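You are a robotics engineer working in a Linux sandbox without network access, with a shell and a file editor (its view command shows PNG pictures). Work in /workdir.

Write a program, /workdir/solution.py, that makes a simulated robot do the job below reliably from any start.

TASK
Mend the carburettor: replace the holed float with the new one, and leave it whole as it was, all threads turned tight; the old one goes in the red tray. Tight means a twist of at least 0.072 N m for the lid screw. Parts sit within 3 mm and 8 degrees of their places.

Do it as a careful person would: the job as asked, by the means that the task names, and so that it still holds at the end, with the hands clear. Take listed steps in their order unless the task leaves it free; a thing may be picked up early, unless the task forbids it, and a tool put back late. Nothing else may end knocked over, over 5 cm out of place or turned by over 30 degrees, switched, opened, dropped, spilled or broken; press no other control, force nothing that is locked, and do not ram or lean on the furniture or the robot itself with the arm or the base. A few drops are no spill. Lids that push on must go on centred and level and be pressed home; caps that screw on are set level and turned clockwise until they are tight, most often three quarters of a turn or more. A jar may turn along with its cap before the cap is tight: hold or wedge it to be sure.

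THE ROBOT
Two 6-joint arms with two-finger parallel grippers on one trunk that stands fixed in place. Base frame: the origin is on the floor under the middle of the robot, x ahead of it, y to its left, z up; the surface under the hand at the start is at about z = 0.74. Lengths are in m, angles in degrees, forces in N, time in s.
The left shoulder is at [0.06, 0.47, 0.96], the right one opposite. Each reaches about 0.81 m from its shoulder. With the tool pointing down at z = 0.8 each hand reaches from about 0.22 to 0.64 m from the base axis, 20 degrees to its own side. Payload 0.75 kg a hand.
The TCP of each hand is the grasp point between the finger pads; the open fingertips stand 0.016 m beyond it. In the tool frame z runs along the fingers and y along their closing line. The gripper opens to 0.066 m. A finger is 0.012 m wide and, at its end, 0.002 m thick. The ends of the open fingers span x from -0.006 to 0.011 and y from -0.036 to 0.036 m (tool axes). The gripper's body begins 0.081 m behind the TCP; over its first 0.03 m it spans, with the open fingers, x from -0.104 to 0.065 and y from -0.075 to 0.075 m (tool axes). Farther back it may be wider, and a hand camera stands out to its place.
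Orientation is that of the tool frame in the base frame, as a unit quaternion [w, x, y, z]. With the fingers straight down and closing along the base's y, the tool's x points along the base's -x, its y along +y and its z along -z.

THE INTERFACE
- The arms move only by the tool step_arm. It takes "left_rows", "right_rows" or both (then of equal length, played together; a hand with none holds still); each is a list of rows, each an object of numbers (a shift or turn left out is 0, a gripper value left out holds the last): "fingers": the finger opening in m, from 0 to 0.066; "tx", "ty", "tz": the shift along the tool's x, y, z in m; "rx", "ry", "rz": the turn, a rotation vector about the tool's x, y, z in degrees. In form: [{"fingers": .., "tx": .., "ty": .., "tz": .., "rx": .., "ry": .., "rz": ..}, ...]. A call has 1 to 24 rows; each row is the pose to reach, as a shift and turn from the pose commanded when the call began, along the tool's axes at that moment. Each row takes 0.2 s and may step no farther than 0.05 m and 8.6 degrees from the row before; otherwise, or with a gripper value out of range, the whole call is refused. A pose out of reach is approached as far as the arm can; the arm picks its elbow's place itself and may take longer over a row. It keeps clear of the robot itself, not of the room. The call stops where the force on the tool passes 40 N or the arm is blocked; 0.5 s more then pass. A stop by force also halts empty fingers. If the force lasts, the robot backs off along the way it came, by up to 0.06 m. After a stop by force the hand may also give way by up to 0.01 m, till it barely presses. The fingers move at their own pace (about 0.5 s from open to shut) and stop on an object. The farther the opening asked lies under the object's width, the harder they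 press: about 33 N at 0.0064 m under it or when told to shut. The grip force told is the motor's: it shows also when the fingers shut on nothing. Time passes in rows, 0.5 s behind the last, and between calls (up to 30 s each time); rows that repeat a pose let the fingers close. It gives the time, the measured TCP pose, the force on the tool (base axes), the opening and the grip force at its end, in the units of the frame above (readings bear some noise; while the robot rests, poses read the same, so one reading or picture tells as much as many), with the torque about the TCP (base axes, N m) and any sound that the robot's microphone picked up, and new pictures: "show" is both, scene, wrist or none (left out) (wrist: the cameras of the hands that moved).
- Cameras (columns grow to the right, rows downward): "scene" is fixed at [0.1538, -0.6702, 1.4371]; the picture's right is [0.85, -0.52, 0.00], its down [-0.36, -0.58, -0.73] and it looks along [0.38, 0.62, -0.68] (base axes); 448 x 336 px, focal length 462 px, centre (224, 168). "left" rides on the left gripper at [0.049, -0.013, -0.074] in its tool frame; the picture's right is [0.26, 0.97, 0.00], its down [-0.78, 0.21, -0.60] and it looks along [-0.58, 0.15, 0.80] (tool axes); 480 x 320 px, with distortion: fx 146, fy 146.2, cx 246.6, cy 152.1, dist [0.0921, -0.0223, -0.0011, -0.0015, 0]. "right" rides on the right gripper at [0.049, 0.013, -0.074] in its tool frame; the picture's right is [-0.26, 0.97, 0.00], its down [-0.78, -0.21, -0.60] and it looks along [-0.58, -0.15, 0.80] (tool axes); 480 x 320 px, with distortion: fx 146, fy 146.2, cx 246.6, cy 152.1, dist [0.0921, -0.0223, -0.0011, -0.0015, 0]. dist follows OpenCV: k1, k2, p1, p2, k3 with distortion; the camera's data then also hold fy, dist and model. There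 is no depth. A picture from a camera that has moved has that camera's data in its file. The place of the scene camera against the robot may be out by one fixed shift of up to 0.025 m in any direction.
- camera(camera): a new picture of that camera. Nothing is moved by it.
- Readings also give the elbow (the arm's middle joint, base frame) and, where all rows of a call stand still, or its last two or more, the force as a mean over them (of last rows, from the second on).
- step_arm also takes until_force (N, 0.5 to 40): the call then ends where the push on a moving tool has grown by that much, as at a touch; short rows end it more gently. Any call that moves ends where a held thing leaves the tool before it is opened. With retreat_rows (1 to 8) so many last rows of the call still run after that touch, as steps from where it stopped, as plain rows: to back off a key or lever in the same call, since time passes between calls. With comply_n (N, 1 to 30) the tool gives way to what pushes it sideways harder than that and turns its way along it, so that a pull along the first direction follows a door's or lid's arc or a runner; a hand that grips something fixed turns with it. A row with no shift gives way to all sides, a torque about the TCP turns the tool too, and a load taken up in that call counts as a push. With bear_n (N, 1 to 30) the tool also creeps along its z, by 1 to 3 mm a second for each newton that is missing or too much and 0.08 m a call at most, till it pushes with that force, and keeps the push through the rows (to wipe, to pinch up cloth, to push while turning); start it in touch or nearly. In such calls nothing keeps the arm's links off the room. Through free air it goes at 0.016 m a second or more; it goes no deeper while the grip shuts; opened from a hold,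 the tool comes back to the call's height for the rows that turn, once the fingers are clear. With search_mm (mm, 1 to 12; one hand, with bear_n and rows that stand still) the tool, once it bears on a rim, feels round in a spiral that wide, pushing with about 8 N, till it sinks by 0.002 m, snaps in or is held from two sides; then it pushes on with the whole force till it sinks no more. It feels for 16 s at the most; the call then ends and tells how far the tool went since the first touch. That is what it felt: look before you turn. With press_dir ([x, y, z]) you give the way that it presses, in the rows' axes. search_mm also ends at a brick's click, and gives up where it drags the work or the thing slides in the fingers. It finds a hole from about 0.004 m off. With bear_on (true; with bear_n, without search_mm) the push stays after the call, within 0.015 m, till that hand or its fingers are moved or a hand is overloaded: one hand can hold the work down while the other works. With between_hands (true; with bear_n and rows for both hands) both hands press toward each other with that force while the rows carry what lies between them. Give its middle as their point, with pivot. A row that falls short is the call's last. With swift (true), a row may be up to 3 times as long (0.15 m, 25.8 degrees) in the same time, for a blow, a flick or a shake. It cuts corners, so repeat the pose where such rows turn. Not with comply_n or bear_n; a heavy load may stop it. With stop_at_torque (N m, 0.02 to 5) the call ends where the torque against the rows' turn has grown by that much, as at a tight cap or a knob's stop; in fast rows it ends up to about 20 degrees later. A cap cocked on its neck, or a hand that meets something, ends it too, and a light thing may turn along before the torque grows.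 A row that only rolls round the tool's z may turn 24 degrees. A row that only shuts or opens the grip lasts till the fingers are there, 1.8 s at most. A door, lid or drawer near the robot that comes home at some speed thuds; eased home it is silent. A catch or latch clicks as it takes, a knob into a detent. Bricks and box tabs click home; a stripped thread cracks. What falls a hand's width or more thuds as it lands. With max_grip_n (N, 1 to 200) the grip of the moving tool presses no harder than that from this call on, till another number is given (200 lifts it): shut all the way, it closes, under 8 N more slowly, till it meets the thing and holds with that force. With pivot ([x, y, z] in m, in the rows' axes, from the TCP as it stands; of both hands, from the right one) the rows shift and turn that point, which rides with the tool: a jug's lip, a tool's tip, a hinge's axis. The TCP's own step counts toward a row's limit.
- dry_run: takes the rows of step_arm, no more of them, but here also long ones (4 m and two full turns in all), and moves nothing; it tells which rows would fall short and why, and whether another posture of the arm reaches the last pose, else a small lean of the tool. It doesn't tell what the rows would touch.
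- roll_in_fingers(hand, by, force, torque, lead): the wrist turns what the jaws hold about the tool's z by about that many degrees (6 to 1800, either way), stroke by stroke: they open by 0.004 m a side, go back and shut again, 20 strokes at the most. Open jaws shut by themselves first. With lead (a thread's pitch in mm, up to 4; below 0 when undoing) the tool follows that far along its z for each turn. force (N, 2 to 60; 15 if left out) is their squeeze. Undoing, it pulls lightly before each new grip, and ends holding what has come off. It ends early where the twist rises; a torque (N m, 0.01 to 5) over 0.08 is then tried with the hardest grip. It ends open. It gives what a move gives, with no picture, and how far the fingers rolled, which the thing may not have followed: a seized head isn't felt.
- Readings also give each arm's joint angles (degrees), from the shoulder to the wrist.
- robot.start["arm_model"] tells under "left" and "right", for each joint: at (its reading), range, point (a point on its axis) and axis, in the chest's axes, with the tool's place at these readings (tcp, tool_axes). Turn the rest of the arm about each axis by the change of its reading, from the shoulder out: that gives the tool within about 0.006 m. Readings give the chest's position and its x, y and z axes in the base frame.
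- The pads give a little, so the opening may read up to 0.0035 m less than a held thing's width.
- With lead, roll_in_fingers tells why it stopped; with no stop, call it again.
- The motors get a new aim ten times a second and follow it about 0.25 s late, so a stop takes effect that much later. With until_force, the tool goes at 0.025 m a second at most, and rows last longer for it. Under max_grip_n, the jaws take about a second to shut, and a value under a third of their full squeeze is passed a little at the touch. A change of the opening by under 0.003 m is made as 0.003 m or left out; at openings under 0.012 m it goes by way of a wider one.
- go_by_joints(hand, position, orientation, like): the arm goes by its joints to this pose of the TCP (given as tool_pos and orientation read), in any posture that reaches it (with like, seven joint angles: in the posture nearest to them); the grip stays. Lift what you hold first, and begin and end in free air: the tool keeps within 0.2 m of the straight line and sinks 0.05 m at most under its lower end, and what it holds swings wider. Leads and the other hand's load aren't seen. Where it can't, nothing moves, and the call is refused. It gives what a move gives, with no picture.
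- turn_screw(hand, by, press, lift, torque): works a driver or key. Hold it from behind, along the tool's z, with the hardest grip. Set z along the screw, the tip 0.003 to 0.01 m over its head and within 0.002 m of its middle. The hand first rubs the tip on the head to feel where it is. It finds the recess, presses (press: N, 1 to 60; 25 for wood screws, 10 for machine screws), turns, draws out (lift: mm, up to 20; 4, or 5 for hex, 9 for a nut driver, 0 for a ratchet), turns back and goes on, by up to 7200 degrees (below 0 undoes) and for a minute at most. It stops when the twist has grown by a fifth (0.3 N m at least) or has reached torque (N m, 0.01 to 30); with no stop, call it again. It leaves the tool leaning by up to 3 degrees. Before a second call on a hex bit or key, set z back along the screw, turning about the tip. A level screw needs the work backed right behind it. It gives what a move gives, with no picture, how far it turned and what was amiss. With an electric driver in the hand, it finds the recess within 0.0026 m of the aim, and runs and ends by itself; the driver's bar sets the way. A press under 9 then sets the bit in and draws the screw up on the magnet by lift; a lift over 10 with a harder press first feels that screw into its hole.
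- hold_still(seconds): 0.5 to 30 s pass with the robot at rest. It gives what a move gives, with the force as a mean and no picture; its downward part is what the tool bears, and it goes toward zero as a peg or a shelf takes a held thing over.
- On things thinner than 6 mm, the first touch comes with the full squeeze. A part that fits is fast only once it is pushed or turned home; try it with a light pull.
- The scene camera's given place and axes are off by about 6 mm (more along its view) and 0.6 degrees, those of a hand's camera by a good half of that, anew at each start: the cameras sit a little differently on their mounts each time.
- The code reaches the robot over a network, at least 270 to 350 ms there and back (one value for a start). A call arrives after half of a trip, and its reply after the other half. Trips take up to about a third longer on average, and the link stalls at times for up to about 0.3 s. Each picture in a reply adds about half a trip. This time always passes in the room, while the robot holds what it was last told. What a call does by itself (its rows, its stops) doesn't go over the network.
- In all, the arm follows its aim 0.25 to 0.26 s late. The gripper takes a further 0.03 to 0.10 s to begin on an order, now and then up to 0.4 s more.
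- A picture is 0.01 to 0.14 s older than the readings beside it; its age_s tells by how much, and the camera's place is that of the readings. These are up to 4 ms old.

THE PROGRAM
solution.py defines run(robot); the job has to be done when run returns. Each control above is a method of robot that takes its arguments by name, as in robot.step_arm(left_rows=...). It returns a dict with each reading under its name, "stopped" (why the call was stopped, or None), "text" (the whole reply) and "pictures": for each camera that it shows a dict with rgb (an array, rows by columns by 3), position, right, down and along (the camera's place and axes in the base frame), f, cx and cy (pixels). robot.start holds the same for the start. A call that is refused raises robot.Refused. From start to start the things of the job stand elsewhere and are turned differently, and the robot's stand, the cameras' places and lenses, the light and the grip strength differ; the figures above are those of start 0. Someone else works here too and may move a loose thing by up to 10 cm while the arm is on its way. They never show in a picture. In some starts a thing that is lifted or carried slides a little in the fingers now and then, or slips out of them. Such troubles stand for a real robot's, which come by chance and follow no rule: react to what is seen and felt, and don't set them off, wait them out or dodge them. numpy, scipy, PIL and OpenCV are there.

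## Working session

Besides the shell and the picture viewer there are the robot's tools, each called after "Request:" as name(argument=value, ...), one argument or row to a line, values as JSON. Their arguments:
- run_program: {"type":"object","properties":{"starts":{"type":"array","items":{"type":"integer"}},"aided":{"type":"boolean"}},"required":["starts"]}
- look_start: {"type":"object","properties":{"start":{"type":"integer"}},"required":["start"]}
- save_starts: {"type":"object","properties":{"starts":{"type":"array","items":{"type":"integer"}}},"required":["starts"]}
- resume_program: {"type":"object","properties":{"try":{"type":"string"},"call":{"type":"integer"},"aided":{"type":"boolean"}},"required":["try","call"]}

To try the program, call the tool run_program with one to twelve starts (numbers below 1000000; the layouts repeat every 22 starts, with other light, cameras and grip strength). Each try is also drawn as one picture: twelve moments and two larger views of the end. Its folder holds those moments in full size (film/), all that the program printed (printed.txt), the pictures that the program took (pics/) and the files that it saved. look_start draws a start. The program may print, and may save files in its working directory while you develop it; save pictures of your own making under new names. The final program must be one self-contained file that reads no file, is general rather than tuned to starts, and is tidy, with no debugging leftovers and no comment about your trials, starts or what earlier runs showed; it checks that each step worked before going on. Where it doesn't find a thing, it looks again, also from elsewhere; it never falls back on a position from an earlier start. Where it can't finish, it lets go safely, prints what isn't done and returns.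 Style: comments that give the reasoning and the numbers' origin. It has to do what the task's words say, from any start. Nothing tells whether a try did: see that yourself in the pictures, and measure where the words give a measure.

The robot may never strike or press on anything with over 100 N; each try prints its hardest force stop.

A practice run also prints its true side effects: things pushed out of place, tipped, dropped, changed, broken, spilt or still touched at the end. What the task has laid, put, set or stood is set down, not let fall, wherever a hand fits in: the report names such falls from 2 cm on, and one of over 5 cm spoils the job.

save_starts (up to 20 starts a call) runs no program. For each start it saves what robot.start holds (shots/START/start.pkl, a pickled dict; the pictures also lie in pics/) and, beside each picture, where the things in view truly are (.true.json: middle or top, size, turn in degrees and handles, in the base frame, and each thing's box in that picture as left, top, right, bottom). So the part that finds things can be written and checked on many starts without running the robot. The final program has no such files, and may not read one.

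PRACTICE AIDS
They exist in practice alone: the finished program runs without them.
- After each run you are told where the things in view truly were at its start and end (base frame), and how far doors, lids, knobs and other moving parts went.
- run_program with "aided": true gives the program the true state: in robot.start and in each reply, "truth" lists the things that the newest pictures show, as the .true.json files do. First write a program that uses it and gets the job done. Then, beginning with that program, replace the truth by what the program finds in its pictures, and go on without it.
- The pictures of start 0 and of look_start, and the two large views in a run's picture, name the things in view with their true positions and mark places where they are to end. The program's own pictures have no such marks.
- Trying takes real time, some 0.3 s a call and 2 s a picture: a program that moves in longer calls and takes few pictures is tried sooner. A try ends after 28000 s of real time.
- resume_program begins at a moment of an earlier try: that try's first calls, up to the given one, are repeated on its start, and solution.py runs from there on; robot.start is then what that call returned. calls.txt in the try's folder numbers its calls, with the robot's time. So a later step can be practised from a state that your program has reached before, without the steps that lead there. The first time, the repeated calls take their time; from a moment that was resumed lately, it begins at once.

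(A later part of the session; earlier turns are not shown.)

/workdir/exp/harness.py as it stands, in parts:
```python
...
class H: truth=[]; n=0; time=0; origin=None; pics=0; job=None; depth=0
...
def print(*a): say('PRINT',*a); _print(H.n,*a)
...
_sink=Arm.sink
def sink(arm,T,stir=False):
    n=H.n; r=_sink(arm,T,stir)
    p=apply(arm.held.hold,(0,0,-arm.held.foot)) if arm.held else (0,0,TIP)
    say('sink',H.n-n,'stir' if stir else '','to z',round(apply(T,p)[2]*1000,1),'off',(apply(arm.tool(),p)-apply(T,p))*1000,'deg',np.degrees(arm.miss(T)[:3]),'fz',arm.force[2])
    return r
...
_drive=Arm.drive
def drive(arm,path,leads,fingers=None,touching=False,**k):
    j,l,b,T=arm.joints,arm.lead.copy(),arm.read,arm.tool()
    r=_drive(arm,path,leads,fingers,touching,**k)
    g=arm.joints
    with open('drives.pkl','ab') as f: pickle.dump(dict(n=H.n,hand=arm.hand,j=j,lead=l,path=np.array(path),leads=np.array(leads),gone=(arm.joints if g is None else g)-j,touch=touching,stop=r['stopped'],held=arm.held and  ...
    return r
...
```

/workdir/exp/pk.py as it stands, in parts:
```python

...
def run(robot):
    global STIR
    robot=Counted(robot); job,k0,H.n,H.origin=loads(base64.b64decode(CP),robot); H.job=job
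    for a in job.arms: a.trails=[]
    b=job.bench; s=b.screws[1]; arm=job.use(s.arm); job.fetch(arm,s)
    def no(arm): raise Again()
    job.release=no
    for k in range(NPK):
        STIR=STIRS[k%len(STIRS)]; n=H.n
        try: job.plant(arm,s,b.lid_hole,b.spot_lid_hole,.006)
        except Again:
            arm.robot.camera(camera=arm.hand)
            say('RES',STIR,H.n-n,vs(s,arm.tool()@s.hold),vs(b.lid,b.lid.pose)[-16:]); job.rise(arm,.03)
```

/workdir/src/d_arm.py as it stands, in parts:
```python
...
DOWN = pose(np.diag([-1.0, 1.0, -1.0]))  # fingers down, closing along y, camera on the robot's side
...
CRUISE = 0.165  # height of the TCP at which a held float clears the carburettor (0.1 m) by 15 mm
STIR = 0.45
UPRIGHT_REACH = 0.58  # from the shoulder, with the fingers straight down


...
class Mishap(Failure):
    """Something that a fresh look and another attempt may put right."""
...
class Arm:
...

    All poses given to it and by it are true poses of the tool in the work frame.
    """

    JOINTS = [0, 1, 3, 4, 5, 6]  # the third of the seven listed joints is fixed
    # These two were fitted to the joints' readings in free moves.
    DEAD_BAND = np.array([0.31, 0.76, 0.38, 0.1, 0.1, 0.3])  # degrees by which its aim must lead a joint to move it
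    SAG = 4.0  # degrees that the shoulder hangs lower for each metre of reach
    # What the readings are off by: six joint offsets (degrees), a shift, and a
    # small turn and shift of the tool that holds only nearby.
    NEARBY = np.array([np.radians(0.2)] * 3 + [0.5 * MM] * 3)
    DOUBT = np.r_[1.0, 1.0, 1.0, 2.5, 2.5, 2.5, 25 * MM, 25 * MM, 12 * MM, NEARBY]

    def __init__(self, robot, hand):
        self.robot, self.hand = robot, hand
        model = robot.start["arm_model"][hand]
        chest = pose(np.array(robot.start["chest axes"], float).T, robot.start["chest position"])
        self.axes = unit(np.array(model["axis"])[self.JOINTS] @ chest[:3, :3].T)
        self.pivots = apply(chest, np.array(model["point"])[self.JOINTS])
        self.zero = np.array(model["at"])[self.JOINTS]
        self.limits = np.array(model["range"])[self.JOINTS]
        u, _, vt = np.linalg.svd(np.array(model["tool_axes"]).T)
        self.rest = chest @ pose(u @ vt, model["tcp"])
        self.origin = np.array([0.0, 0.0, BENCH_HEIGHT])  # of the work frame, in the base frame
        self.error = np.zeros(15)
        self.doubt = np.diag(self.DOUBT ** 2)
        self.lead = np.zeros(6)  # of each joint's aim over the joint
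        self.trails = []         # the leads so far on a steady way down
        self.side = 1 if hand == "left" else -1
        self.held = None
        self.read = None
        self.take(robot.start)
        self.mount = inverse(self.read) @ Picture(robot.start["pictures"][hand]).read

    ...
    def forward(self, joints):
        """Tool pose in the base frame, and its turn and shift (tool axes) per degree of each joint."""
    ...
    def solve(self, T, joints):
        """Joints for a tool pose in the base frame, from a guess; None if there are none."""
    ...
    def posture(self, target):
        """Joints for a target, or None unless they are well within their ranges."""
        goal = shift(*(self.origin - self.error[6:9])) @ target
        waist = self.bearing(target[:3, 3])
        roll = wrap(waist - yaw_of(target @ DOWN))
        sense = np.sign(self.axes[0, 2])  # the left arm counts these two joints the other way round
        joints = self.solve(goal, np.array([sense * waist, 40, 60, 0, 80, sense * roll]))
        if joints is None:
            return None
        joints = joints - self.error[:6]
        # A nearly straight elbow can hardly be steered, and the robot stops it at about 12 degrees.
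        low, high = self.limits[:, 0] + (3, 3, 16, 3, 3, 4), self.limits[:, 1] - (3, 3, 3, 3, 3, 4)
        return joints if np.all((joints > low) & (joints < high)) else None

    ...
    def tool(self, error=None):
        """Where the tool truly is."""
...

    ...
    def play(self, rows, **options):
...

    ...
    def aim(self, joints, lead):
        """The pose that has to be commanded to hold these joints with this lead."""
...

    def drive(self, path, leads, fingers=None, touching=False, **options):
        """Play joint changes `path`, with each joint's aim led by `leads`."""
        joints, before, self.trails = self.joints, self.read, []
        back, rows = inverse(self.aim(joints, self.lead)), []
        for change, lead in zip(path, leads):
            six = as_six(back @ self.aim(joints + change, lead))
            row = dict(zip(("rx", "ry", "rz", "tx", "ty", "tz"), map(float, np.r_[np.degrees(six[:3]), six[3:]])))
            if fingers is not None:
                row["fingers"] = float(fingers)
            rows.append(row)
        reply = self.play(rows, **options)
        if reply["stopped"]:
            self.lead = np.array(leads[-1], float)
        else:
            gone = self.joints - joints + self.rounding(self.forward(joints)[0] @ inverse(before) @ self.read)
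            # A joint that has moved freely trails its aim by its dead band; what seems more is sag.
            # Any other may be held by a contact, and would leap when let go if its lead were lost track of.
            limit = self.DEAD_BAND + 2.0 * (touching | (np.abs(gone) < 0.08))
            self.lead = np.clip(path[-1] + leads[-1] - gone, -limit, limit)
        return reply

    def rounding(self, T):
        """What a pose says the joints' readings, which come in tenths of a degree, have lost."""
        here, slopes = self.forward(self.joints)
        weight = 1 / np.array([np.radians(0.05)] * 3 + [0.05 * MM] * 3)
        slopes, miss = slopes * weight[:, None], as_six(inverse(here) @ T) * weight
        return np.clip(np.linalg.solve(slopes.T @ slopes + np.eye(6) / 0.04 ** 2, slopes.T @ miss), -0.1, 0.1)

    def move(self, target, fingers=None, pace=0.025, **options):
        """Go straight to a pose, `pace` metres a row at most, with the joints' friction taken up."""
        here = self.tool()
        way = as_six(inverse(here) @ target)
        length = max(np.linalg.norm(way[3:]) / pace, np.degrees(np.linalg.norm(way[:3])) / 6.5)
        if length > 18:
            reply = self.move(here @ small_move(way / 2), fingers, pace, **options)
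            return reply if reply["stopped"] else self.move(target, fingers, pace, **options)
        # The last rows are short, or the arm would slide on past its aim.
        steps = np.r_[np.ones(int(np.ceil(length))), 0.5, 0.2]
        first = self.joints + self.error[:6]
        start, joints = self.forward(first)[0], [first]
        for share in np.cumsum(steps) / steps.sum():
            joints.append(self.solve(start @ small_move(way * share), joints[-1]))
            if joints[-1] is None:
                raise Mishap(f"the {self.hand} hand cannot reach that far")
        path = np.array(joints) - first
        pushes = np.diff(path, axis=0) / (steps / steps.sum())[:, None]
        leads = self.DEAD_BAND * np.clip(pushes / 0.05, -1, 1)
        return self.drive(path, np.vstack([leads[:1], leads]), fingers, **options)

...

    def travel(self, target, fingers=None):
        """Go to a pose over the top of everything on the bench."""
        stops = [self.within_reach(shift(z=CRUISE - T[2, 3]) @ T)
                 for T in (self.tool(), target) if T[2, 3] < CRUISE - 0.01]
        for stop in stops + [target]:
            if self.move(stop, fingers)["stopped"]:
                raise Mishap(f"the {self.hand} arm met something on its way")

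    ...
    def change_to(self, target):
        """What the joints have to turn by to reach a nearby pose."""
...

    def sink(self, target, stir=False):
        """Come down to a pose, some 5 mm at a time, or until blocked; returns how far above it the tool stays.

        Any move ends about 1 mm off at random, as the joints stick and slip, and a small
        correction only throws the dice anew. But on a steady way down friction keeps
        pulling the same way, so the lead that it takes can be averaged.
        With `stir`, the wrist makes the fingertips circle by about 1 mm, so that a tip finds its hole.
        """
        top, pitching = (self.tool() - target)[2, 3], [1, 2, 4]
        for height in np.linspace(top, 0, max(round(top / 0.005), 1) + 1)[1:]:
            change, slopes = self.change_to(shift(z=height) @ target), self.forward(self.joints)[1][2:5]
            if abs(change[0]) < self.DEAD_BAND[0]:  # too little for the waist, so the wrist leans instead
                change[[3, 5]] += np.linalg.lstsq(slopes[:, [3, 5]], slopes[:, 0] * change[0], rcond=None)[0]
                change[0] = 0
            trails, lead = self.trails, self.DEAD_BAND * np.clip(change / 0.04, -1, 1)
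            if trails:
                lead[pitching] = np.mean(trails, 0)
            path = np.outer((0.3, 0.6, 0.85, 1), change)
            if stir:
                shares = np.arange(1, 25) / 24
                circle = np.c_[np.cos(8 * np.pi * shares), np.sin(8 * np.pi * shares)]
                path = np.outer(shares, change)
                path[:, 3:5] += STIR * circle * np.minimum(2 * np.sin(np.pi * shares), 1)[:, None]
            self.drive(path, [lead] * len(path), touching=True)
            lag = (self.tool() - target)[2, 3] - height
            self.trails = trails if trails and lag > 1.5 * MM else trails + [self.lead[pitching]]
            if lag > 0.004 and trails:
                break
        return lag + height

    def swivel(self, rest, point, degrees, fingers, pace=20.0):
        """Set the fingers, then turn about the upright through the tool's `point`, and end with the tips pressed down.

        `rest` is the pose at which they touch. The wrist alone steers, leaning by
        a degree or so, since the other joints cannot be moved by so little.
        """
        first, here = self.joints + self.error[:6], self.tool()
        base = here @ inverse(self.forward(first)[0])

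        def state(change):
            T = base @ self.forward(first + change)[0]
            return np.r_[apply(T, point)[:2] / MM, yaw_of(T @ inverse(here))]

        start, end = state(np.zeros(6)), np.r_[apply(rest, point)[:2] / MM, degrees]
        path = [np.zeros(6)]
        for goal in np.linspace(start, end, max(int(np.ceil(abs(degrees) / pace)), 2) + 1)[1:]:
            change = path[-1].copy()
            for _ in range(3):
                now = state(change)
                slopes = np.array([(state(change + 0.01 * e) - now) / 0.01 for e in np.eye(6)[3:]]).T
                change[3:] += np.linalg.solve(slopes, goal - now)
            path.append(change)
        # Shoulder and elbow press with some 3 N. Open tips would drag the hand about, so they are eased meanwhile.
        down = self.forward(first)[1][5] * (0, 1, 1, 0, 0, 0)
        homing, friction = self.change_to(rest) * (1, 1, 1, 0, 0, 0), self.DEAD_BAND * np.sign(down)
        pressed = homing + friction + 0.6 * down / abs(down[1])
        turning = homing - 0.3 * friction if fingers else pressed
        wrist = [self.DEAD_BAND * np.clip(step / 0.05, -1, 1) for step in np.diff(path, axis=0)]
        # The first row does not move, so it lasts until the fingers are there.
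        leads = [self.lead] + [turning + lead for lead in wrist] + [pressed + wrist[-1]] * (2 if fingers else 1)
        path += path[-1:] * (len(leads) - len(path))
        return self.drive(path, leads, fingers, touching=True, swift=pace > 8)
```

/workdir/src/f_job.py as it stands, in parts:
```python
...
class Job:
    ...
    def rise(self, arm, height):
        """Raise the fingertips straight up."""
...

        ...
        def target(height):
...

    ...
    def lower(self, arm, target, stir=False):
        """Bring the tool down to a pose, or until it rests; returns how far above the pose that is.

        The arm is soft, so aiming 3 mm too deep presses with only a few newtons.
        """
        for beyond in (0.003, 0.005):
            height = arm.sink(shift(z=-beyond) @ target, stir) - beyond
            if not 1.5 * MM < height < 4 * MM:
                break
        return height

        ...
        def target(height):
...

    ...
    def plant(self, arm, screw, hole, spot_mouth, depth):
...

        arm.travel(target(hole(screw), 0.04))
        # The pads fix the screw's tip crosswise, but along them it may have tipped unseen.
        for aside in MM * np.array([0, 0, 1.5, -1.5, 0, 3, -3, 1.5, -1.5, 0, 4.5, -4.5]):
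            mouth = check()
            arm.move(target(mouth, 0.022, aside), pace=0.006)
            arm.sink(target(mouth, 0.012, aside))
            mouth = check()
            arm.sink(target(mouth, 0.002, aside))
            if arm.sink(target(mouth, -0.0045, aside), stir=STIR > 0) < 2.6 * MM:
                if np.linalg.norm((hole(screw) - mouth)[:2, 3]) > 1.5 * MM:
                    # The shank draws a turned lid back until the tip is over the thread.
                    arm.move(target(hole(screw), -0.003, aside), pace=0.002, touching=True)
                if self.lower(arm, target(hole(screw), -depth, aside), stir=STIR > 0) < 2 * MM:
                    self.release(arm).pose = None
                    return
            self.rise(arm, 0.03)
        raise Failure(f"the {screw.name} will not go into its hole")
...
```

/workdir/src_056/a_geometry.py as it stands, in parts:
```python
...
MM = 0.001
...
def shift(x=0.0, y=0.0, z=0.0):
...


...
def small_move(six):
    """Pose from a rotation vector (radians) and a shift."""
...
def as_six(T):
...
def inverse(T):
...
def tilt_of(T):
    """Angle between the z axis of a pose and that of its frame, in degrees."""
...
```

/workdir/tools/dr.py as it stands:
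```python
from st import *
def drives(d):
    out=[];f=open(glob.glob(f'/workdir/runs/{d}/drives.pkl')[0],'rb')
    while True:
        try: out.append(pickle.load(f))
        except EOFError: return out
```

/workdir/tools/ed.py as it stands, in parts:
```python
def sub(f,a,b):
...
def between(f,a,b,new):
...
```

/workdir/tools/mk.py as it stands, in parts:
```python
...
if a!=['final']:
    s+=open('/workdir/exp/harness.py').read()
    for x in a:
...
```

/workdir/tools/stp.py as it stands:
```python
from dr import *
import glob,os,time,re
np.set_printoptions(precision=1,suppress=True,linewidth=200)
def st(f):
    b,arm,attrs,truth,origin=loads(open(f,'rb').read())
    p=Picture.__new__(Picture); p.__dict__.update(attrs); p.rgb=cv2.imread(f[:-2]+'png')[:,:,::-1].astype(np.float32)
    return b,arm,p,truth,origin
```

```bash
cd /workdir && cat tools/t7.py; ./py tools/t7.py; ls shots | tr '\n' ' '
```

```text
exec(open('tools/core.py').read())
import json
class R: pass
def lean(arm,p,pad):
    b=np.array(p[:2])-arm.pivots[0,:2]; yaw=np.degrees(np.arctan2(b[1],b[0]))
    for l in range(0,60,2):
        if arm.posture(shift(*p)@turn('z',yaw)@turn('y',-l)@DOWN@shift(*-np.array(pad))) is not None: return l
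    return 99
for s in range(20):
    st=load(f'shots/{s}/start.pkl'); r=R(); r.start=st
    A={h:Arm(r,h) for h in('right','left')}
    T={}
    for c in('scene','left','right'):
        j=json.load(open(f'shots/{s}/pics/000_{c}.true.json'))
        for t in (j if isinstance(j,list) else j.get('things',j)):
            if 'centre' in t or 'middle' in t: T[t['name']]=t
    T.setdefault('screw block',dict(centre=[.57,0,0],yaw=0)); g=lambda n:np.array(T[n].get('centre',T[n].get('middle')))[:2]
    c=g('float chamber lid'); out=f'{s:2d} {c}'
    for n,p,z,pad in [('scrR',c+(0,-.031),.09,(.003,0,.014)),('scrL',c+(0,.031),.09,(.003,0,.014)),('carb',c,.115,(.002,0,.009)),('float',g('new float'),.06,(.002,0,.009)),('tray',g('red tray'),.07,(.002,0,.009)),('block',g('screw block'),.035,(.003,0,.014))]:
        out+=f' {n} '+'/'.join(f'{lean(a,np.r_[p,z],pad):2d}' for a in A.values())
    print(out,'| block',((g('screw block')-c)*1000).round(),T['screw block']['yaw'],'leaf',((g('carburettor leaflet')-c)*1000-(96,0)).round() if 'carburettor leaflet' in T else None)
 0 [ 0.433 -0.14 ] scrR  0/44 scrL  0/26 carb  0/36 float  0/10 tray 10/ 8 block  0/99 | block [  61. -117.] -110.0 leaf [123. -16.]
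 1 [ 0.483 -0.09 ] scrR  0/38 scrL  0/24 carb  0/32 float 99/ 2 tray 16/ 0 block  0/99 | block [   0. -161.] -81.0 leaf [173. -30.]
 2 [0.483 0.06 ] scrR 16/ 6 scrL 30/ 0 carb 24/ 0 float 99/ 0 tray 20/ 0 block 30/30 | block [ 87. -60.] 0 leaf None
 3 [ 0.433 -0.04 ] scrR  0/18 scrL  0/ 4 carb  0/12 float 44/ 0 tray 12/ 0 block  0/99 | block [  22. -152.] -90.0 leaf [155. -65.]
 4 [ 0.483 -0.19 ] scrR  0/99 scrL  0/52 carb  0/99 float  0/26 tray  0/ 0 block  0/99 | block [  64. -168.] -103.0 leaf [141. -59.]
 5 [ 0.533 -0.19 ] scrR  0/99 scrL  0/99 carb  0/99 float 12/38 tray  0/ 6 block  0/99 | block [  39. -137.] -108.0 leaf None
 6 [ 0.483 -0.19 ] scrR  0/99 scrL  0/52 carb  0/99 float 22/14 tray  0/ 8 block  0/99 | block [   5. -162.] -100.0 leaf [137.  -1.]
 7 [ 0.483 -0.09 ] scrR  0/38 scrL  0/24 carb  0/32 float 99/28 tray  4/ 0 block  0/99 | block [  43. -106.] -84.0 leaf None
 8 [ 0.483 -0.09 ] scrR  0/38 scrL  0/24 carb  0/32 float 22/ 4 tray  0/ 0 block  0/99 | block [   9. -200.] -101.0 leaf None
 9 [ 0.533 -0.19 ] scrR  0/99 scrL  0/99 carb  0/99 float 24/36 tray  4/16 block  0/99 | block [  74. -134.] -87.0 leaf None
10 [ 0.483 -0.09 ] scrR  0/38 scrL  0/24 carb  0/32 float 42/ 8 tray  0/ 0 block  0/99 | block [  89. -165.] -97.0 leaf None
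11 [ 0.433 -0.09 ] scrR  0/30 scrL  0/14 carb  0/22 float  0/ 0 tray 14/ 0 block  0/99 | block [  20. -160.] -63.0 leaf None
12 [ 0.433 -0.09 ] scrR  0/30 scrL  0/14 carb  0/22 float 30/12 tray  8/ 0 block  0/99 | block [  88. -142.] -67.0 leaf [165.   3.]
13 [ 0.483 -0.14 ] scrR  0/58 scrL  0/36 carb  0/44 float  0/20 tray 16/ 4 block  0/99 | block [  21. -168.] -92.0 leaf [127.   8.]
14 [ 0.433 -0.09 ] scrR  0/30 scrL  0/14 carb  0/22 float 28/ 0 tray  0/ 0 block  0/99 | block [  12. -190.] -72.0 leaf [115. -41.]
15 [ 0.483 -0.19 ] scrR  0/99 scrL  0/52 carb  0/99 float 22/18 tray  0/ 8 block  0/99 | block [  53. -134.] -96.0 leaf [114.  -9.]
16 [ 0.483 -0.14 ] scrR  0/58 scrL  0/36 carb  0/44 float 28/20 tray  0/ 0 block  0/99 | block [  22. -115.] -81.0 leaf [155. -14.]
17 [ 0.483 -0.14 ] scrR  0/58 scrL  0/36 carb  0/44 float 22/18 tray  0/ 4 block  0/99 | block [   4. -114.] -111.0 leaf None
18 [ 0.433 -0.09 ] scrR  0/30 scrL  0/14 carb  0/22 float 22/ 0 tray  0/ 0 block  0/99 | block [129. -87.] -90.0 leaf None
19 [0.433 0.01 ] scrR  0/ 6 scrL 10/ 0 carb  4/ 0 float 99/ 0 tray 28/ 0 block  0/99 | block [  59. -163.] -118.0 leaf None
0 1 10 11 12 13 14 15 16 17 18 19 2 3 4 5 6 7 8 9 
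```

```bash
cd /workdir && cat > /tmp/b1.py <<'EOF'
from stp import *
import glob
rows=[]
for r in sorted(glob.glob('runs/05[56]_start*')):
    for d in drives(r.split('/')[1]):
        if d['stop']: continue
        raw=d['path'][-1]+d['leads'][-1]-d['gone']
        sw=abs(d['path'][-1][5])>30
        rows.append((d['j'][2],sw,d['touch'],np.abs(d['path'][-1][:3]).max(),*(raw-d['leads'][-1]),*d['gone']))
R=np.array(rows,float)
np.set_printoptions(precision=2,suppress=True,linewidth=200)
for name,m in (('swivel',(R[:,1]>0)&(R[:,2]>0)),('small free',(R[:,1]==0)&(R[:,2]==0)&(R[:,3]<3))):
  print(name)
  for lo,hi in ((0,20),(20,25),(25,30),(30,35),(35,40),(40,50),(50,60),(60,80),(80,150)):
    a=R[m&(R[:,0]>=lo)&(R[:,0]<hi)]
    if len(a): print(lo,hi,len(a),'res sd',a[:,4:10].std(0),'gone sd',a[:,10:15].std(0))
EOF
./py /tmp/b1.py
```

```text
swivel
20 25 47 res sd [ 0.21  0.54  1.05  0.48  0.58 29.33] gone sd [0.21 0.54 1.05 0.89 0.85]
25 30 19 res sd [0.09 0.43 0.76 0.33 0.63 0.9 ] gone sd [0.09 0.43 0.76 0.77 0.62]
30 35 497 res sd [0.11 0.39 0.79 0.14 0.55 3.96] gone sd [0.11 0.39 0.79 0.81 0.97]
35 40 53 res sd [0.13 0.25 0.46 0.14 0.45 0.49] gone sd [0.13 0.25 0.46 0.91 0.99]
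40 50 240 res sd [0.11 0.18 0.37 0.13 0.31 0.43] gone sd [0.11 0.18 0.37 0.66 0.85]
50 60 854 res sd [ 0.1   0.12  0.21  0.32  0.24 54.39] gone sd [0.1  0.12 0.21 0.73 0.78]
60 80 887 res sd [0.08 0.11 0.2  0.14 0.23 0.46] gone sd [0.08 0.11 0.2  0.66 0.78]
small free
0 20 31 res sd [0.02 0.46 1.57 0.11 0.98 0.17] gone sd [0.04 0.62 1.66 0.19 0.99]
20 25 71 res sd [0.04 0.69 1.59 0.21 1.11 0.35] gone sd [0.07 0.97 2.22 0.26 1.52]
25 30 116 res sd [0.07 0.52 1.06 0.18 0.85 0.29] gone sd [0.09 0.59 1.59 0.22 1.32]
30 35 254 res sd [0.05 0.32 0.69 0.12 0.52 0.15] gone sd [0.08 0.39 1.15 0.17 1.09]
35 40 63 res sd [0.05 0.34 0.46 0.16 0.46 0.16] gone sd [0.1  0.74 1.18 0.22 1.54]
40 50 267 res sd [0.05 0.27 0.43 0.13 0.39 0.21] gone sd [0.07 0.67 1.24 0.17 1.69]
50 60 315 res sd [0.06 0.24 0.33 0.19 0.32 0.2 ] gone sd [0.08 0.75 1.04 0.25 1.66]
60 80 568 res sd [0.05 0.17 0.25 0.14 0.3  0.18] gone sd [0.07 0.77 0.69 0.2  1.35]
80 150 321 res sd [0.05 0.14 0.2  0.16 0.26 0.2 ] gone sd [0.07 1.14 0.57 0.22 1.58]
```

```bash
cd /workdir && cat > /tmp/e2.py <<'EOF'
from ed import *
f='src/d_arm.py'
sub(f,'''        self.trails = []         # the leads so far on a steady way down
''','''        self.stages = 0          # made so far on a steady way down
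''')
sub(f,'''    # What the readings are off by: six''','''    STRETCH = np.array([0, 1.1, -2.1, 0, 1, 0])  # joint turns that just lengthen the arm, whose two links are alike
    # What the readings are off by: six''')
between(f,'    def drive(self','    def rounding(','''    def drive(self, path, leads, fingers=None, **options):
        """Play joint changes `path`, with each joint's aim led by `leads`."""
        joints, before, self.stages = self.joints, self.read, 0
        back, rows = inverse(self.aim(joints, self.lead)), []
        for change, lead in zip(path, leads):
            six = as_six(back @ self.aim(joints + change, lead))
            row = dict(zip(("rx", "ry", "rz", "tx", "ty", "tz"), map(float, np.r_[np.degrees(six[:3]), six[3:]])))
            if fingers is not None:
                row["fingers"] = float(fingers)
            rows.append(row)
        self.lead = np.array(leads[-1], float)
        reply = self.play(rows, **options)
        if not reply["stopped"]:
            gone = self.joints - joints + self.rounding(self.forward(joints)[0] @ inverse(before) @ self.read)
            self.lead += path[-1] - gone
        return reply

''')
between(f,'    def move(self','    def travel(','''    def move(self, target, fingers=None, pace=0.025, touching=False):
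        """Go straight to a pose, `pace` metres a row at most, with the joints' friction taken up."""
        here = self.tool()
        way = as_six(inverse(here) @ target)
        length = max(np.linalg.norm(way[3:]) / pace, np.degrees(np.linalg.norm(way[:3])) / 6.5)
        if length > 18:
            reply = self.move(here @ small_move(way / 2), fingers, pace)
            return reply if reply["stopped"] else self.move(target, fingers, pace, touching)
        # The last rows are short, or the arm would slide on past its aim.
        steps = np.r_[np.ones(int(np.ceil(length))), 0.5, 0.2]
        first = self.joints + self.error[:6]
        start, joints = self.forward(first)[0], [first]
        for share in np.cumsum(steps) / steps.sum():
            joints.append(self.solve(start @ small_move(way * share), joints[-1]))
            if joints[-1] is None:
                raise Mishap(f"the {self.hand} hand cannot reach that far")
        path = np.array(joints) - first
        pushes = np.diff(path, axis=0) / (steps / steps.sum())[:, None]
        leads = self.DEAD_BAND * np.clip(pushes / 0.05, -1, 1)
        reply = self.drive(path, np.vstack([leads[:1], leads]), fingers)
        if not touching:
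            # A free joint trails its aim by its dead band at most; what seems more is an error of aim.
            # That lies mostly along the arm, and the wrist, which has hardly any friction, tells its size.
            self.lead = np.clip(self.lead - self.STRETCH * (self.lead[4] - leads[-1, 4]), -self.DEAD_BAND, self.DEAD_BAND)
        return reply

    def relax(self):
        """Stop pressing on what the tool has come down on."""
        self.drive([np.zeros(6)] * 2, [self.lead / 2, np.zeros(6)])

''')
between(f,'    def sink(self','    def swivel(','''    def sink(self, target, touching=False, stir=False):
        """Come down to a pose, some 5 mm at a time, or until blocked; returns how far above it the tool stays.

        Any move ends about 1 mm off at random, and a small correction only throws the
        dice anew. But on a steady way down friction keeps pulling the same way, so
        the misses can be averaged for as long as the tool is not `touching`.
        With `stir`, the wrist makes the fingertips circle by about 1 mm, so that a tip finds its hole.
        """
        top, pitching = (self.tool() - target)[2, 3], [1, 2, 4]
        for height in np.linspace(top, 0, max(round(top / 0.005), 1) + 1)[1:]:
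            change, slopes = self.change_to(shift(z=height) @ target), self.forward(self.joints)[1][2:5]
            if abs(change[0]) < self.DEAD_BAND[0]:  # too little for the waist, so the wrist leans instead
                change[[3, 5]] += np.linalg.lstsq(slopes[:, [3, 5]], slopes[:, 0] * change[0], rcond=None)[0]
                change[0] = 0
            lead = self.DEAD_BAND * np.clip(change / 0.04, -1, 1)
            lead[pitching] = self.DEAD_BAND[pitching] * (1, 0.5, -1)
            path = np.outer((0.3, 0.6, 0.85, 1), change)
            if stir:
                shares = np.arange(1, 25) / 24
                circle = np.c_[np.cos(8 * np.pi * shares), np.sin(8 * np.pi * shares)]
                path = np.outer(shares, change)
                path[:, 3:5] += STIR * circle * np.minimum(2 * np.sin(np.pi * shares), 1)[:, None]
            stages = self.stages + (not touching)
            self.drive(path, [lead] * len(path))
            self.stages, lag = stages, (self.tool() - target)[2, 3] - height
            if not touching:
                self.lead[pitching] += (lead - self.lead)[pitching] / stages
            elif lag > 0.005:
                break
        return lag + height

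''')
sub(f,'''        path = [np.zeros(6)]
        for goal in''','''        # Near the end of its reach the elbow wanders beyond its dead band, and then has to come back.
        homing = self.change_to(rest) * (1, 1, 1, 0, 0, 0)
        slip = homing * (0, 1, 1, 0, 0, 0) * (1 - self.DEAD_BAND[2] / max(abs(homing[2]), self.DEAD_BAND[2]))
        path = [np.zeros(6)]
        for goal in''')
sub(f,'''        for goal in np.linspace(start, end, max(int(np.ceil(abs(degrees) / pace)), 2) + 1)[1:]:
            change = path[-1].copy()
''','''        count = max(int(np.ceil(abs(degrees) / pace)), 2)
        for goal in np.linspace(start, end, count + 1)[1:]:
            change = path[-1] + slip / count
''')
sub(f,'''        homing, friction = self.change_to(rest) * (1, 1, 1, 0, 0, 0), self.DEAD_BAND * np.sign(down)
        pressed = homing + friction + 0.6 * down / abs(down[1])
        turning = homing - 0.3 * friction if fingers else pressed
''','''        friction = self.DEAD_BAND * np.sign(down)
        pressed = homing - slip + friction + 0.6 * down / abs(down[1])
        turning = homing - slip - 0.3 * friction if fingers else pressed
''')
sub(f,"fingers, touching=True, swift=pace > 8)","fingers, swift=pace > 8)")
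sub(f,'''        # A nearly straight elbow can hardly be steered, and the robot stops it at about 12 degrees.
        low, high = self.limits[:, 0] + (3, 3, 16, 3, 3, 4), self.limits[:, 1] - (3, 3, 3, 3, 3, 4)
''','''        low, high = self.limits[:, 0] + 4, self.limits[:, 1] - 4
        # The straighter the elbow, the more the tool's height wanders, so the hand rather leans a little more.
        low[2] = max(ELBOW - ELBOW_SLOPE * tilt_of(target @ DOWN), 18)
''')
sub(f,"STIR = 0.45\n","STIR = 0.45\nELBOW, ELBOW_SLOPE = 35, 0.6\n")
f='src/f_job.py'
sub(f,"arm.sink(shift(z=-beyond) @ target, stir) - beyond","arm.sink(shift(z=-beyond) @ target, True, stir) - beyond")
sub(f,"        for beyond in (0.003, 0.005):","        for beyond in (0.0025, 0.004):")
sub(f,"            if arm.sink(target(mouth, -0.0045, aside), stir=STIR > 0) < 2.6 * MM:","            if self.lower(arm, target(mouth, -0.003, aside), stir=STIR > 0) < 1.5 * MM:")
sub(f,"arm.sink(target(mouth, 0.002, aside))","arm.sink(target(mouth, 0.003, aside))")
sub('exp/harness.py','''def sink(arm,T,stir=False):
    n=H.n; r=_sink(arm,T,stir)''','''def sink(arm,T,touching=False,stir=False):
    n=H.n; r=_sink(arm,T,touching,stir)''')
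sub('exp/harness.py',"def drive(arm,path,leads,fingers=None,touching=False,**k):","def drive(arm,path,leads,fingers=None,**k):\n    touching=False")
sub('exp/harness.py',"_drive(arm,path,leads,fingers,touching,**k)","_drive(arm,path,leads,fingers,**k)")
sub('exp/pk.py',"a.trails=[]","a.stages=0")
sub('exp/pk.py',"; job.rise(arm,.03)","; arm.relax(); job.rise(arm,.03)")
EOF
./py /tmp/e2.py
python tools/mk.py runs/056_start3/cp07_397.st NPK=12 "STIRS=(.45,0)" pk
```

```text
(no output)
```

Request:
resume_program(
  try="056_start3",
  call=397,
  aided=true,
)

```text
start 3: the program ran to its end; ended at 1312 s after 247 calls; force stops 0; side effects: cb screw0 is still touched; picture: runs/061_start3/film.png
truly, at the start (base frame, m): new float middle [0.51, 0.106, 0.766], turned 136.0 degrees; float chamber lid middle [0.433, -0.04, 0.821], turned -90.0 degrees; lid screw middle [0.433, -0.009, 0.806], turned -90.0 degrees; lid screw middle [0.433, -0.071, 0.806], turned -90.0 degrees; red tray top [0.378, 0.084, 0.744], turned -126.0 degrees; cross screwdriver middle [0.326, -0.198, 0.755], turned 76.0 degrees; screw block middle [0.455, -0.192, 0.746], turned -90.0 degrees; red tray middle [0.378, 0.084, 0.751], turned 54.0 degrees; finned head middle [0.348, -0.4, 0.755], turned -90.0 degrees; new barrel middle [0.506, -0.415, 0.778], turned -90.0 degrees; carburettor leaflet middle [0.684, -0.105, 0.873], turned -89.0 degrees; brass washer middle [0.328, -0.51, 0.757], turned -90.0 degrees; head nut middle [0.276, -0.51, 0.754], turned -90.0 degrees
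truly, at the end (base frame, m): float chamber lid middle [0.433, -0.04, 0.821], turned -57.0 degrees; lid screw middle [0.434, -0.008, 0.845], turned 20.0 degrees; holed float middle [0.377, 0.087, 0.77], turned -77.0 degrees; red tray top [0.378, 0.084, 0.744], turned -126.0 degrees; red tray middle [0.378, 0.084, 0.751], turned 54.0 degrees; screw block middle [0.453, -0.191, 0.746], turned -89.0 degrees; cross screwdriver middle [0.326, -0.198, 0.755], turned 76.0 degrees; carburettor leaflet middle [0.684, -0.105, 0.873], turned -89.0 degrees; finned head middle [0.348, -0.4, 0.755], turned -90.0 degrees; new barrel middle [0.506, -0.415, 0.778], turned -90.0 degrees
```

```bash
cd /workdir && grep "sink\|RES\|mouth" runs/061_start3/log.txt | sed 's/mouth.*true/mouth true/' | cut -c1-130 | head -90
```

```text
 406    823   sink 3  to z 13.3 off [-0.9 -2.  -2. ] deg [-0.4 -0.8 -0.1] fz 2.3
 408    826   sink 1  to z 13.3 off [-1.2 -0.7 -2. ] deg [-0.2 -0.5 -0.2] fz 0.7
 410    828   sink 1  to z 13.3 off [-1.  -0.9 -1.6] deg [-0.3 -0.6 -0.1] fz 2.2
 412    830   sink 1  to z 13.3 off [-1.  -1.7 -1.5] deg [-0.3 -0.6 -0.1] fz 1.2
 414    833   sink 1  to z 13.3 off [-0.2 -1.4 -1.8] deg [-0.4 -0.6 -0.1] fz 1.0
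 416    835   sink 1  to z 13.3 off [-1.1 -0.5 -1.4] deg [-0.4 -0.6 -0.1] fz 1.0
 423    847   mouth true y-90 t0 0.2
 425    852   sink 1  to z 81.0 off [-1.7 -2.  -8.7] deg [ 1.  -0.9  0.3] fz 0.8
 426    852   mouth true y-90 t0 -12.4
 427    854   sink 1  to z 72.0 off [-2.3  1.7 -2.3] deg [ 0.3 -0.3  0.1] fz 3.7
 428    860   sink 1 stir to z 63.5 off [2.5 1.1 6.2] deg [-1.3 -0.1 -0.2] fz 2.3
 430    871   sink 2 stir to z 62.0 off [3.9 1.5 7.5] deg [-1.2  0.5 -0.2] fz 4.2
 432    874   mouth true y-94 t0 -2.8
 435    880   sink 2  to z 81.0 off [-0.2  0.7 -0.3] deg [ 0.2  0.1 -0.1] fz 0.5
 436    880   mouth true y-94 t0 -3.4
 438    884   sink 2  to z 72.0 off [-0.5 -0.2  0.6] deg [ 0.1 -0.   0. ] fz -0.1
 440    896   sink 2 stir to z 63.5 off [-1.2 -0.4 -1.4] deg [ 0.  -0.3  0.2] fz 4.4
 443    909   sink 2 stir to z 60.5 off [ 1.1 -0.7  2.1] deg [0.2 0.1 0.2] fz 6.7
 444    909  RES 0.45 25 left screw est [ 1.  30.1 69.9] y92 t2 ERR [ 1.  -0.9 -0.1] true y18 t0 0.] true y-89 t0
 450    919   mouth true y-89 t0 0.2
 454    927   sink 3  to z 81.0 off [0.3 0.5 1.1] deg [0.2 0.1 0.1] fz 0.3
 455    927   mouth true y-89 t0 0.5
 457    931   sink 2  to z 72.0 off [1.2 1.6 1.4] deg [0.1 0.2 0. ] fz 1.2
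 459    935   sink 2  to z 63.5 off [ 0.8  0.2 -0.8] deg [ 0.1  0.3 -0.1] fz 0.9
 460    936   sink 1  to z 60.5 off [0.7 0.2 2.1] deg [0.1 0.3 0.2] fz 6.6
 461    936  RES 0 15 left screw est [ 0.5 31.  69.9] y92 t2 ERR [ 0.5  0.  -0.1] true y18 t0 0.] true y-89 t0
 467    947   mouth true y-89 t0 0.5
 471    955   sink 3  to z 81.0 off [-0.8 -1.5 -9.8] deg [ 0.3 -0.4  0.1] fz -0.5
 472    955   mouth true y-89 t0 -11.8
 473    957   sink 1  to z 72.0 off [-1.7 -0.1 -2.9] deg [ 0.4 -0.2  0.3] fz 1.2
 474    963   sink 1 stir to z 63.5 off [2.  1.5 5.6] deg [-0.8  0.4 -0.4] fz 5.5
 475    968   sink 1 stir to z 62.0 off [0.2 1.7 3.2] deg [-0.4  0.3  0.1] fz 5.0
 478    982   sink 2 stir to z 60.5 off [1.  3.  8.7] deg [-0.5  0.8 -0.1] fz 8.2
 480    985   mouth true y-79 t0 10.4
 485    995   sink 4  to z 81.0 off [-1.2 -2.1 -4.6] deg [ 0.3 -0.7 -0.3] fz -0.6
 486    995   mouth true y-79 t0 -4.3
 487    998   sink 1  to z 72.0 off [0.6 1.1 0.7] deg [-0.   0.2 -0.1] fz 1.4
 489   1009   sink 2 stir to z 63.5 off [0.7 0.  1.7] deg [-0.3  0.1 -0.1] fz 2.7
 492   1022   sink 2 stir to z 60.5 off [0.8 0.7 1.7] deg [-0.7  0.1  0. ] fz 5.2
 493   1022  RES 0.45 30 left screw est [ 0.6 31.5 69.5] y91 t3 ERR [ 0.6  0.5 -0.5] true y17 t0 0.] true y-66 t0
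 499   1032   mouth true y-66 t0 -0.1
 502   1039   sink 2  to z 81.0 off [-0.5 -0.9 -0. ] deg [-0.1 -0.4 -0. ] fz 0.0
 503   1039   mouth true y-66 t0 0.2
 505   1043   sink 2  to z 72.0 off [-0.1 -0.  -2.4] deg [-0.3 -0.2 -0.1] fz 0.9
 506   1045   sink 1  to z 63.5 off [0.7 0.6 3.3] deg [-0.6  0.   0.1] fz 1.6
 507   1047   sink 1  to z 60.5 off [1.6 0.7 3.9] deg [-0.7  0.2 -0.2] fz 1.3
 508   1047  RES 0 13 left screw est [ 1.3 31.4 71.7] y91 t3 ERR [ 0.3 -0.6 -0.3] true y17 t0 0.] true y-66 t0
 514   1057   mouth true y-66 t0 -0.1
 516   1061   sink 1  to z 81.0 off [-0.7 -1.8 -1.3] deg [-0.5 -0.6 -0. ] fz 0.6
 517   1061   mouth true y-66 t0 0.2
 518   1064   sink 1  to z 72.0 off [ 0.6  0.9 -2. ] deg [-0.5 -0.3  0.3] fz 1.1
 519   1069   sink 1 stir to z 63.5 off [ 0.6  0.5 -1.7] deg [-0.6 -0.6  0.1] fz 2.2
 520   1075   sink 1 stir to z 60.5 off [0.6 0.5 1.2] deg [-0.7 -0.8 -0.1] fz 3.0
 521   1075  RES 0.45 11 left screw est [ 0.3 31.4 69. ] y91 t2 ERR [ 0.3  0.4 -1. ] true y16 t0 0.] true y-65 t0
 527   1085   mouth true y-61 t0 0.5
 530   1092   sink 2  to z 81.0 off [-0.1 -0.6  1.2] deg [-0.3 -0.4 -0.1] fz 0.3
 531   1092   mouth true y-61 t0 0.8
 533   1096   sink 2  to z 72.0 off [0.5 0.2 3.5] deg [-0.4 -0.4 -0.4] fz 0.5
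 535   1099   sink 2  to z 63.5 off [1.4 0.8 2.6] deg [-0.8 -0.  -0.4] fz 0.9
 536   1101   sink 1  to z 60.5 off [ 0.9 -0.3  1.4] deg [-0.7 -0.4 -0. ] fz 3.9
 537   1101  RES 0 14 left screw est [ 0.6 30.6 69.2] y91 t2 ERR [ 0.6 -0.4 -0.8] true y17 t0 0.] true y-61 t0
 543   1111   mouth true y-61 t0 0.5
 546   1117   sink 2  to z 81.0 off [-0.2  0.  -3.8] deg [-0.1 -0.2  0.1] fz 0.6
 547   1117   mouth true y-61 t0 2.0
 548   1120   sink 1  to z 72.0 off [-1.3 -0.9 -3.8] deg [ 0.4 -0.3 -0.1] fz 0.4
 549   1125   sink 1 stir to z 63.5 off [ 1.9 -0.1  0.8] deg [-0.3 -0.   0.5] fz 1.3
 550   1131   sink 1 stir to z 60.5 off [0.4 0.7 2.2] deg [-0.1  0.2  0.1] fz -0.1
 551   1131  RES 0.45 12 left screw est [ 0.3 31.5 70. ] y91 t2 ERR [ 0.3  0.5 -2. ] true y18 t0 0.] true y-57 t0
 557   1141   mouth true y-57 t0 0.5
 560   1148   sink 2  to z 81.0 off [ 0.3  0.4 -0. ] deg [-0.2 -0.1  0.1] fz 1.1
 561   1148   mouth true y-57 t0 0.8
 563   1152   sink 2  to z 72.0 off [-1.7 -1.4 -4.5] deg [ 0.4 -0.4  0.1] fz -2.1
 564   1154   sink 1  to z 63.5 off [0.2 0.3 3.2] deg [-0.1 -0.1 -0.2] fz 0.1
 565   1156   sink 1  to z 60.5 off [1.2 1.8 4.6] deg [-0.4  0.1  0.2] fz 1.3
 566   1157   sink 1  to z 59.0 off [0.6 0.9 4.1] deg [-0.4 -0.  -0.2] fz 0.4
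 567   1157  RES 0 14 left screw est [ 0.4 31.7 70.4] y91 t2 ERR [0.4 0.7 0.4] true y18 t0 0.] true y-57 t0
 573   1167   mouth true y-57 t0 -0.1
 576   1174   sink 2  to z 81.0 off [-0.5 -0.3  0.4] deg [ 0.3 -0.4 -0. ] fz -0.7
 577   1174   mouth true y-57 t0 1.1
 579   1178   sink 2  to z 72.0 off [-0.4  0.1 -4. ] deg [ 0.5 -0.3 -0.2] fz 0.1
 580   1184   sink 1 stir to z 63.5 off [ 1.5 -0.3 -1. ] deg [-0.3 -0.  -0.1] fz 1.3
 581   1190   sink 1 stir to z 60.5 off [3.1 0.8 4.8] deg [-0.4  0.5  0.1] fz 5.7
 582   1195   sink 1 stir to z 59.0 off [1.3 0.4 5.4] deg [ 0.3  0.5 -0.1] fz 1.0
 583   1195  RES 0.45 14 left screw est [ 1.2 31.2 71.7] y91 t2 ERR [ 0.2 -0.8 -1.3] true y19 t0 0.] true y-57 t0
 589   1205   mouth true y-57 t0 0.2
 592   1212   sink 2  to z 81.0 off [-0.1  0.   0.1] deg [ 0.1 -0.3  0.3] fz 0.6
 593   1212   mouth true y-57 t0 1.1
 595   1216   sink 2  to z 72.0 off [-0.4 -1.  -7.3] deg [ 0.2 -0.5 -0.1] fz 1.0
 596   1218   sink 1  to z 63.5 off [ 1.2 -0.3 -1.3] deg [-0.1 -0.1  0.1] fz 0.9
 597   1219   sink 1  to z 60.5 off [0.8 0.5 1.6] deg [-0.1  0.2 -0.1] fz 6.0
```

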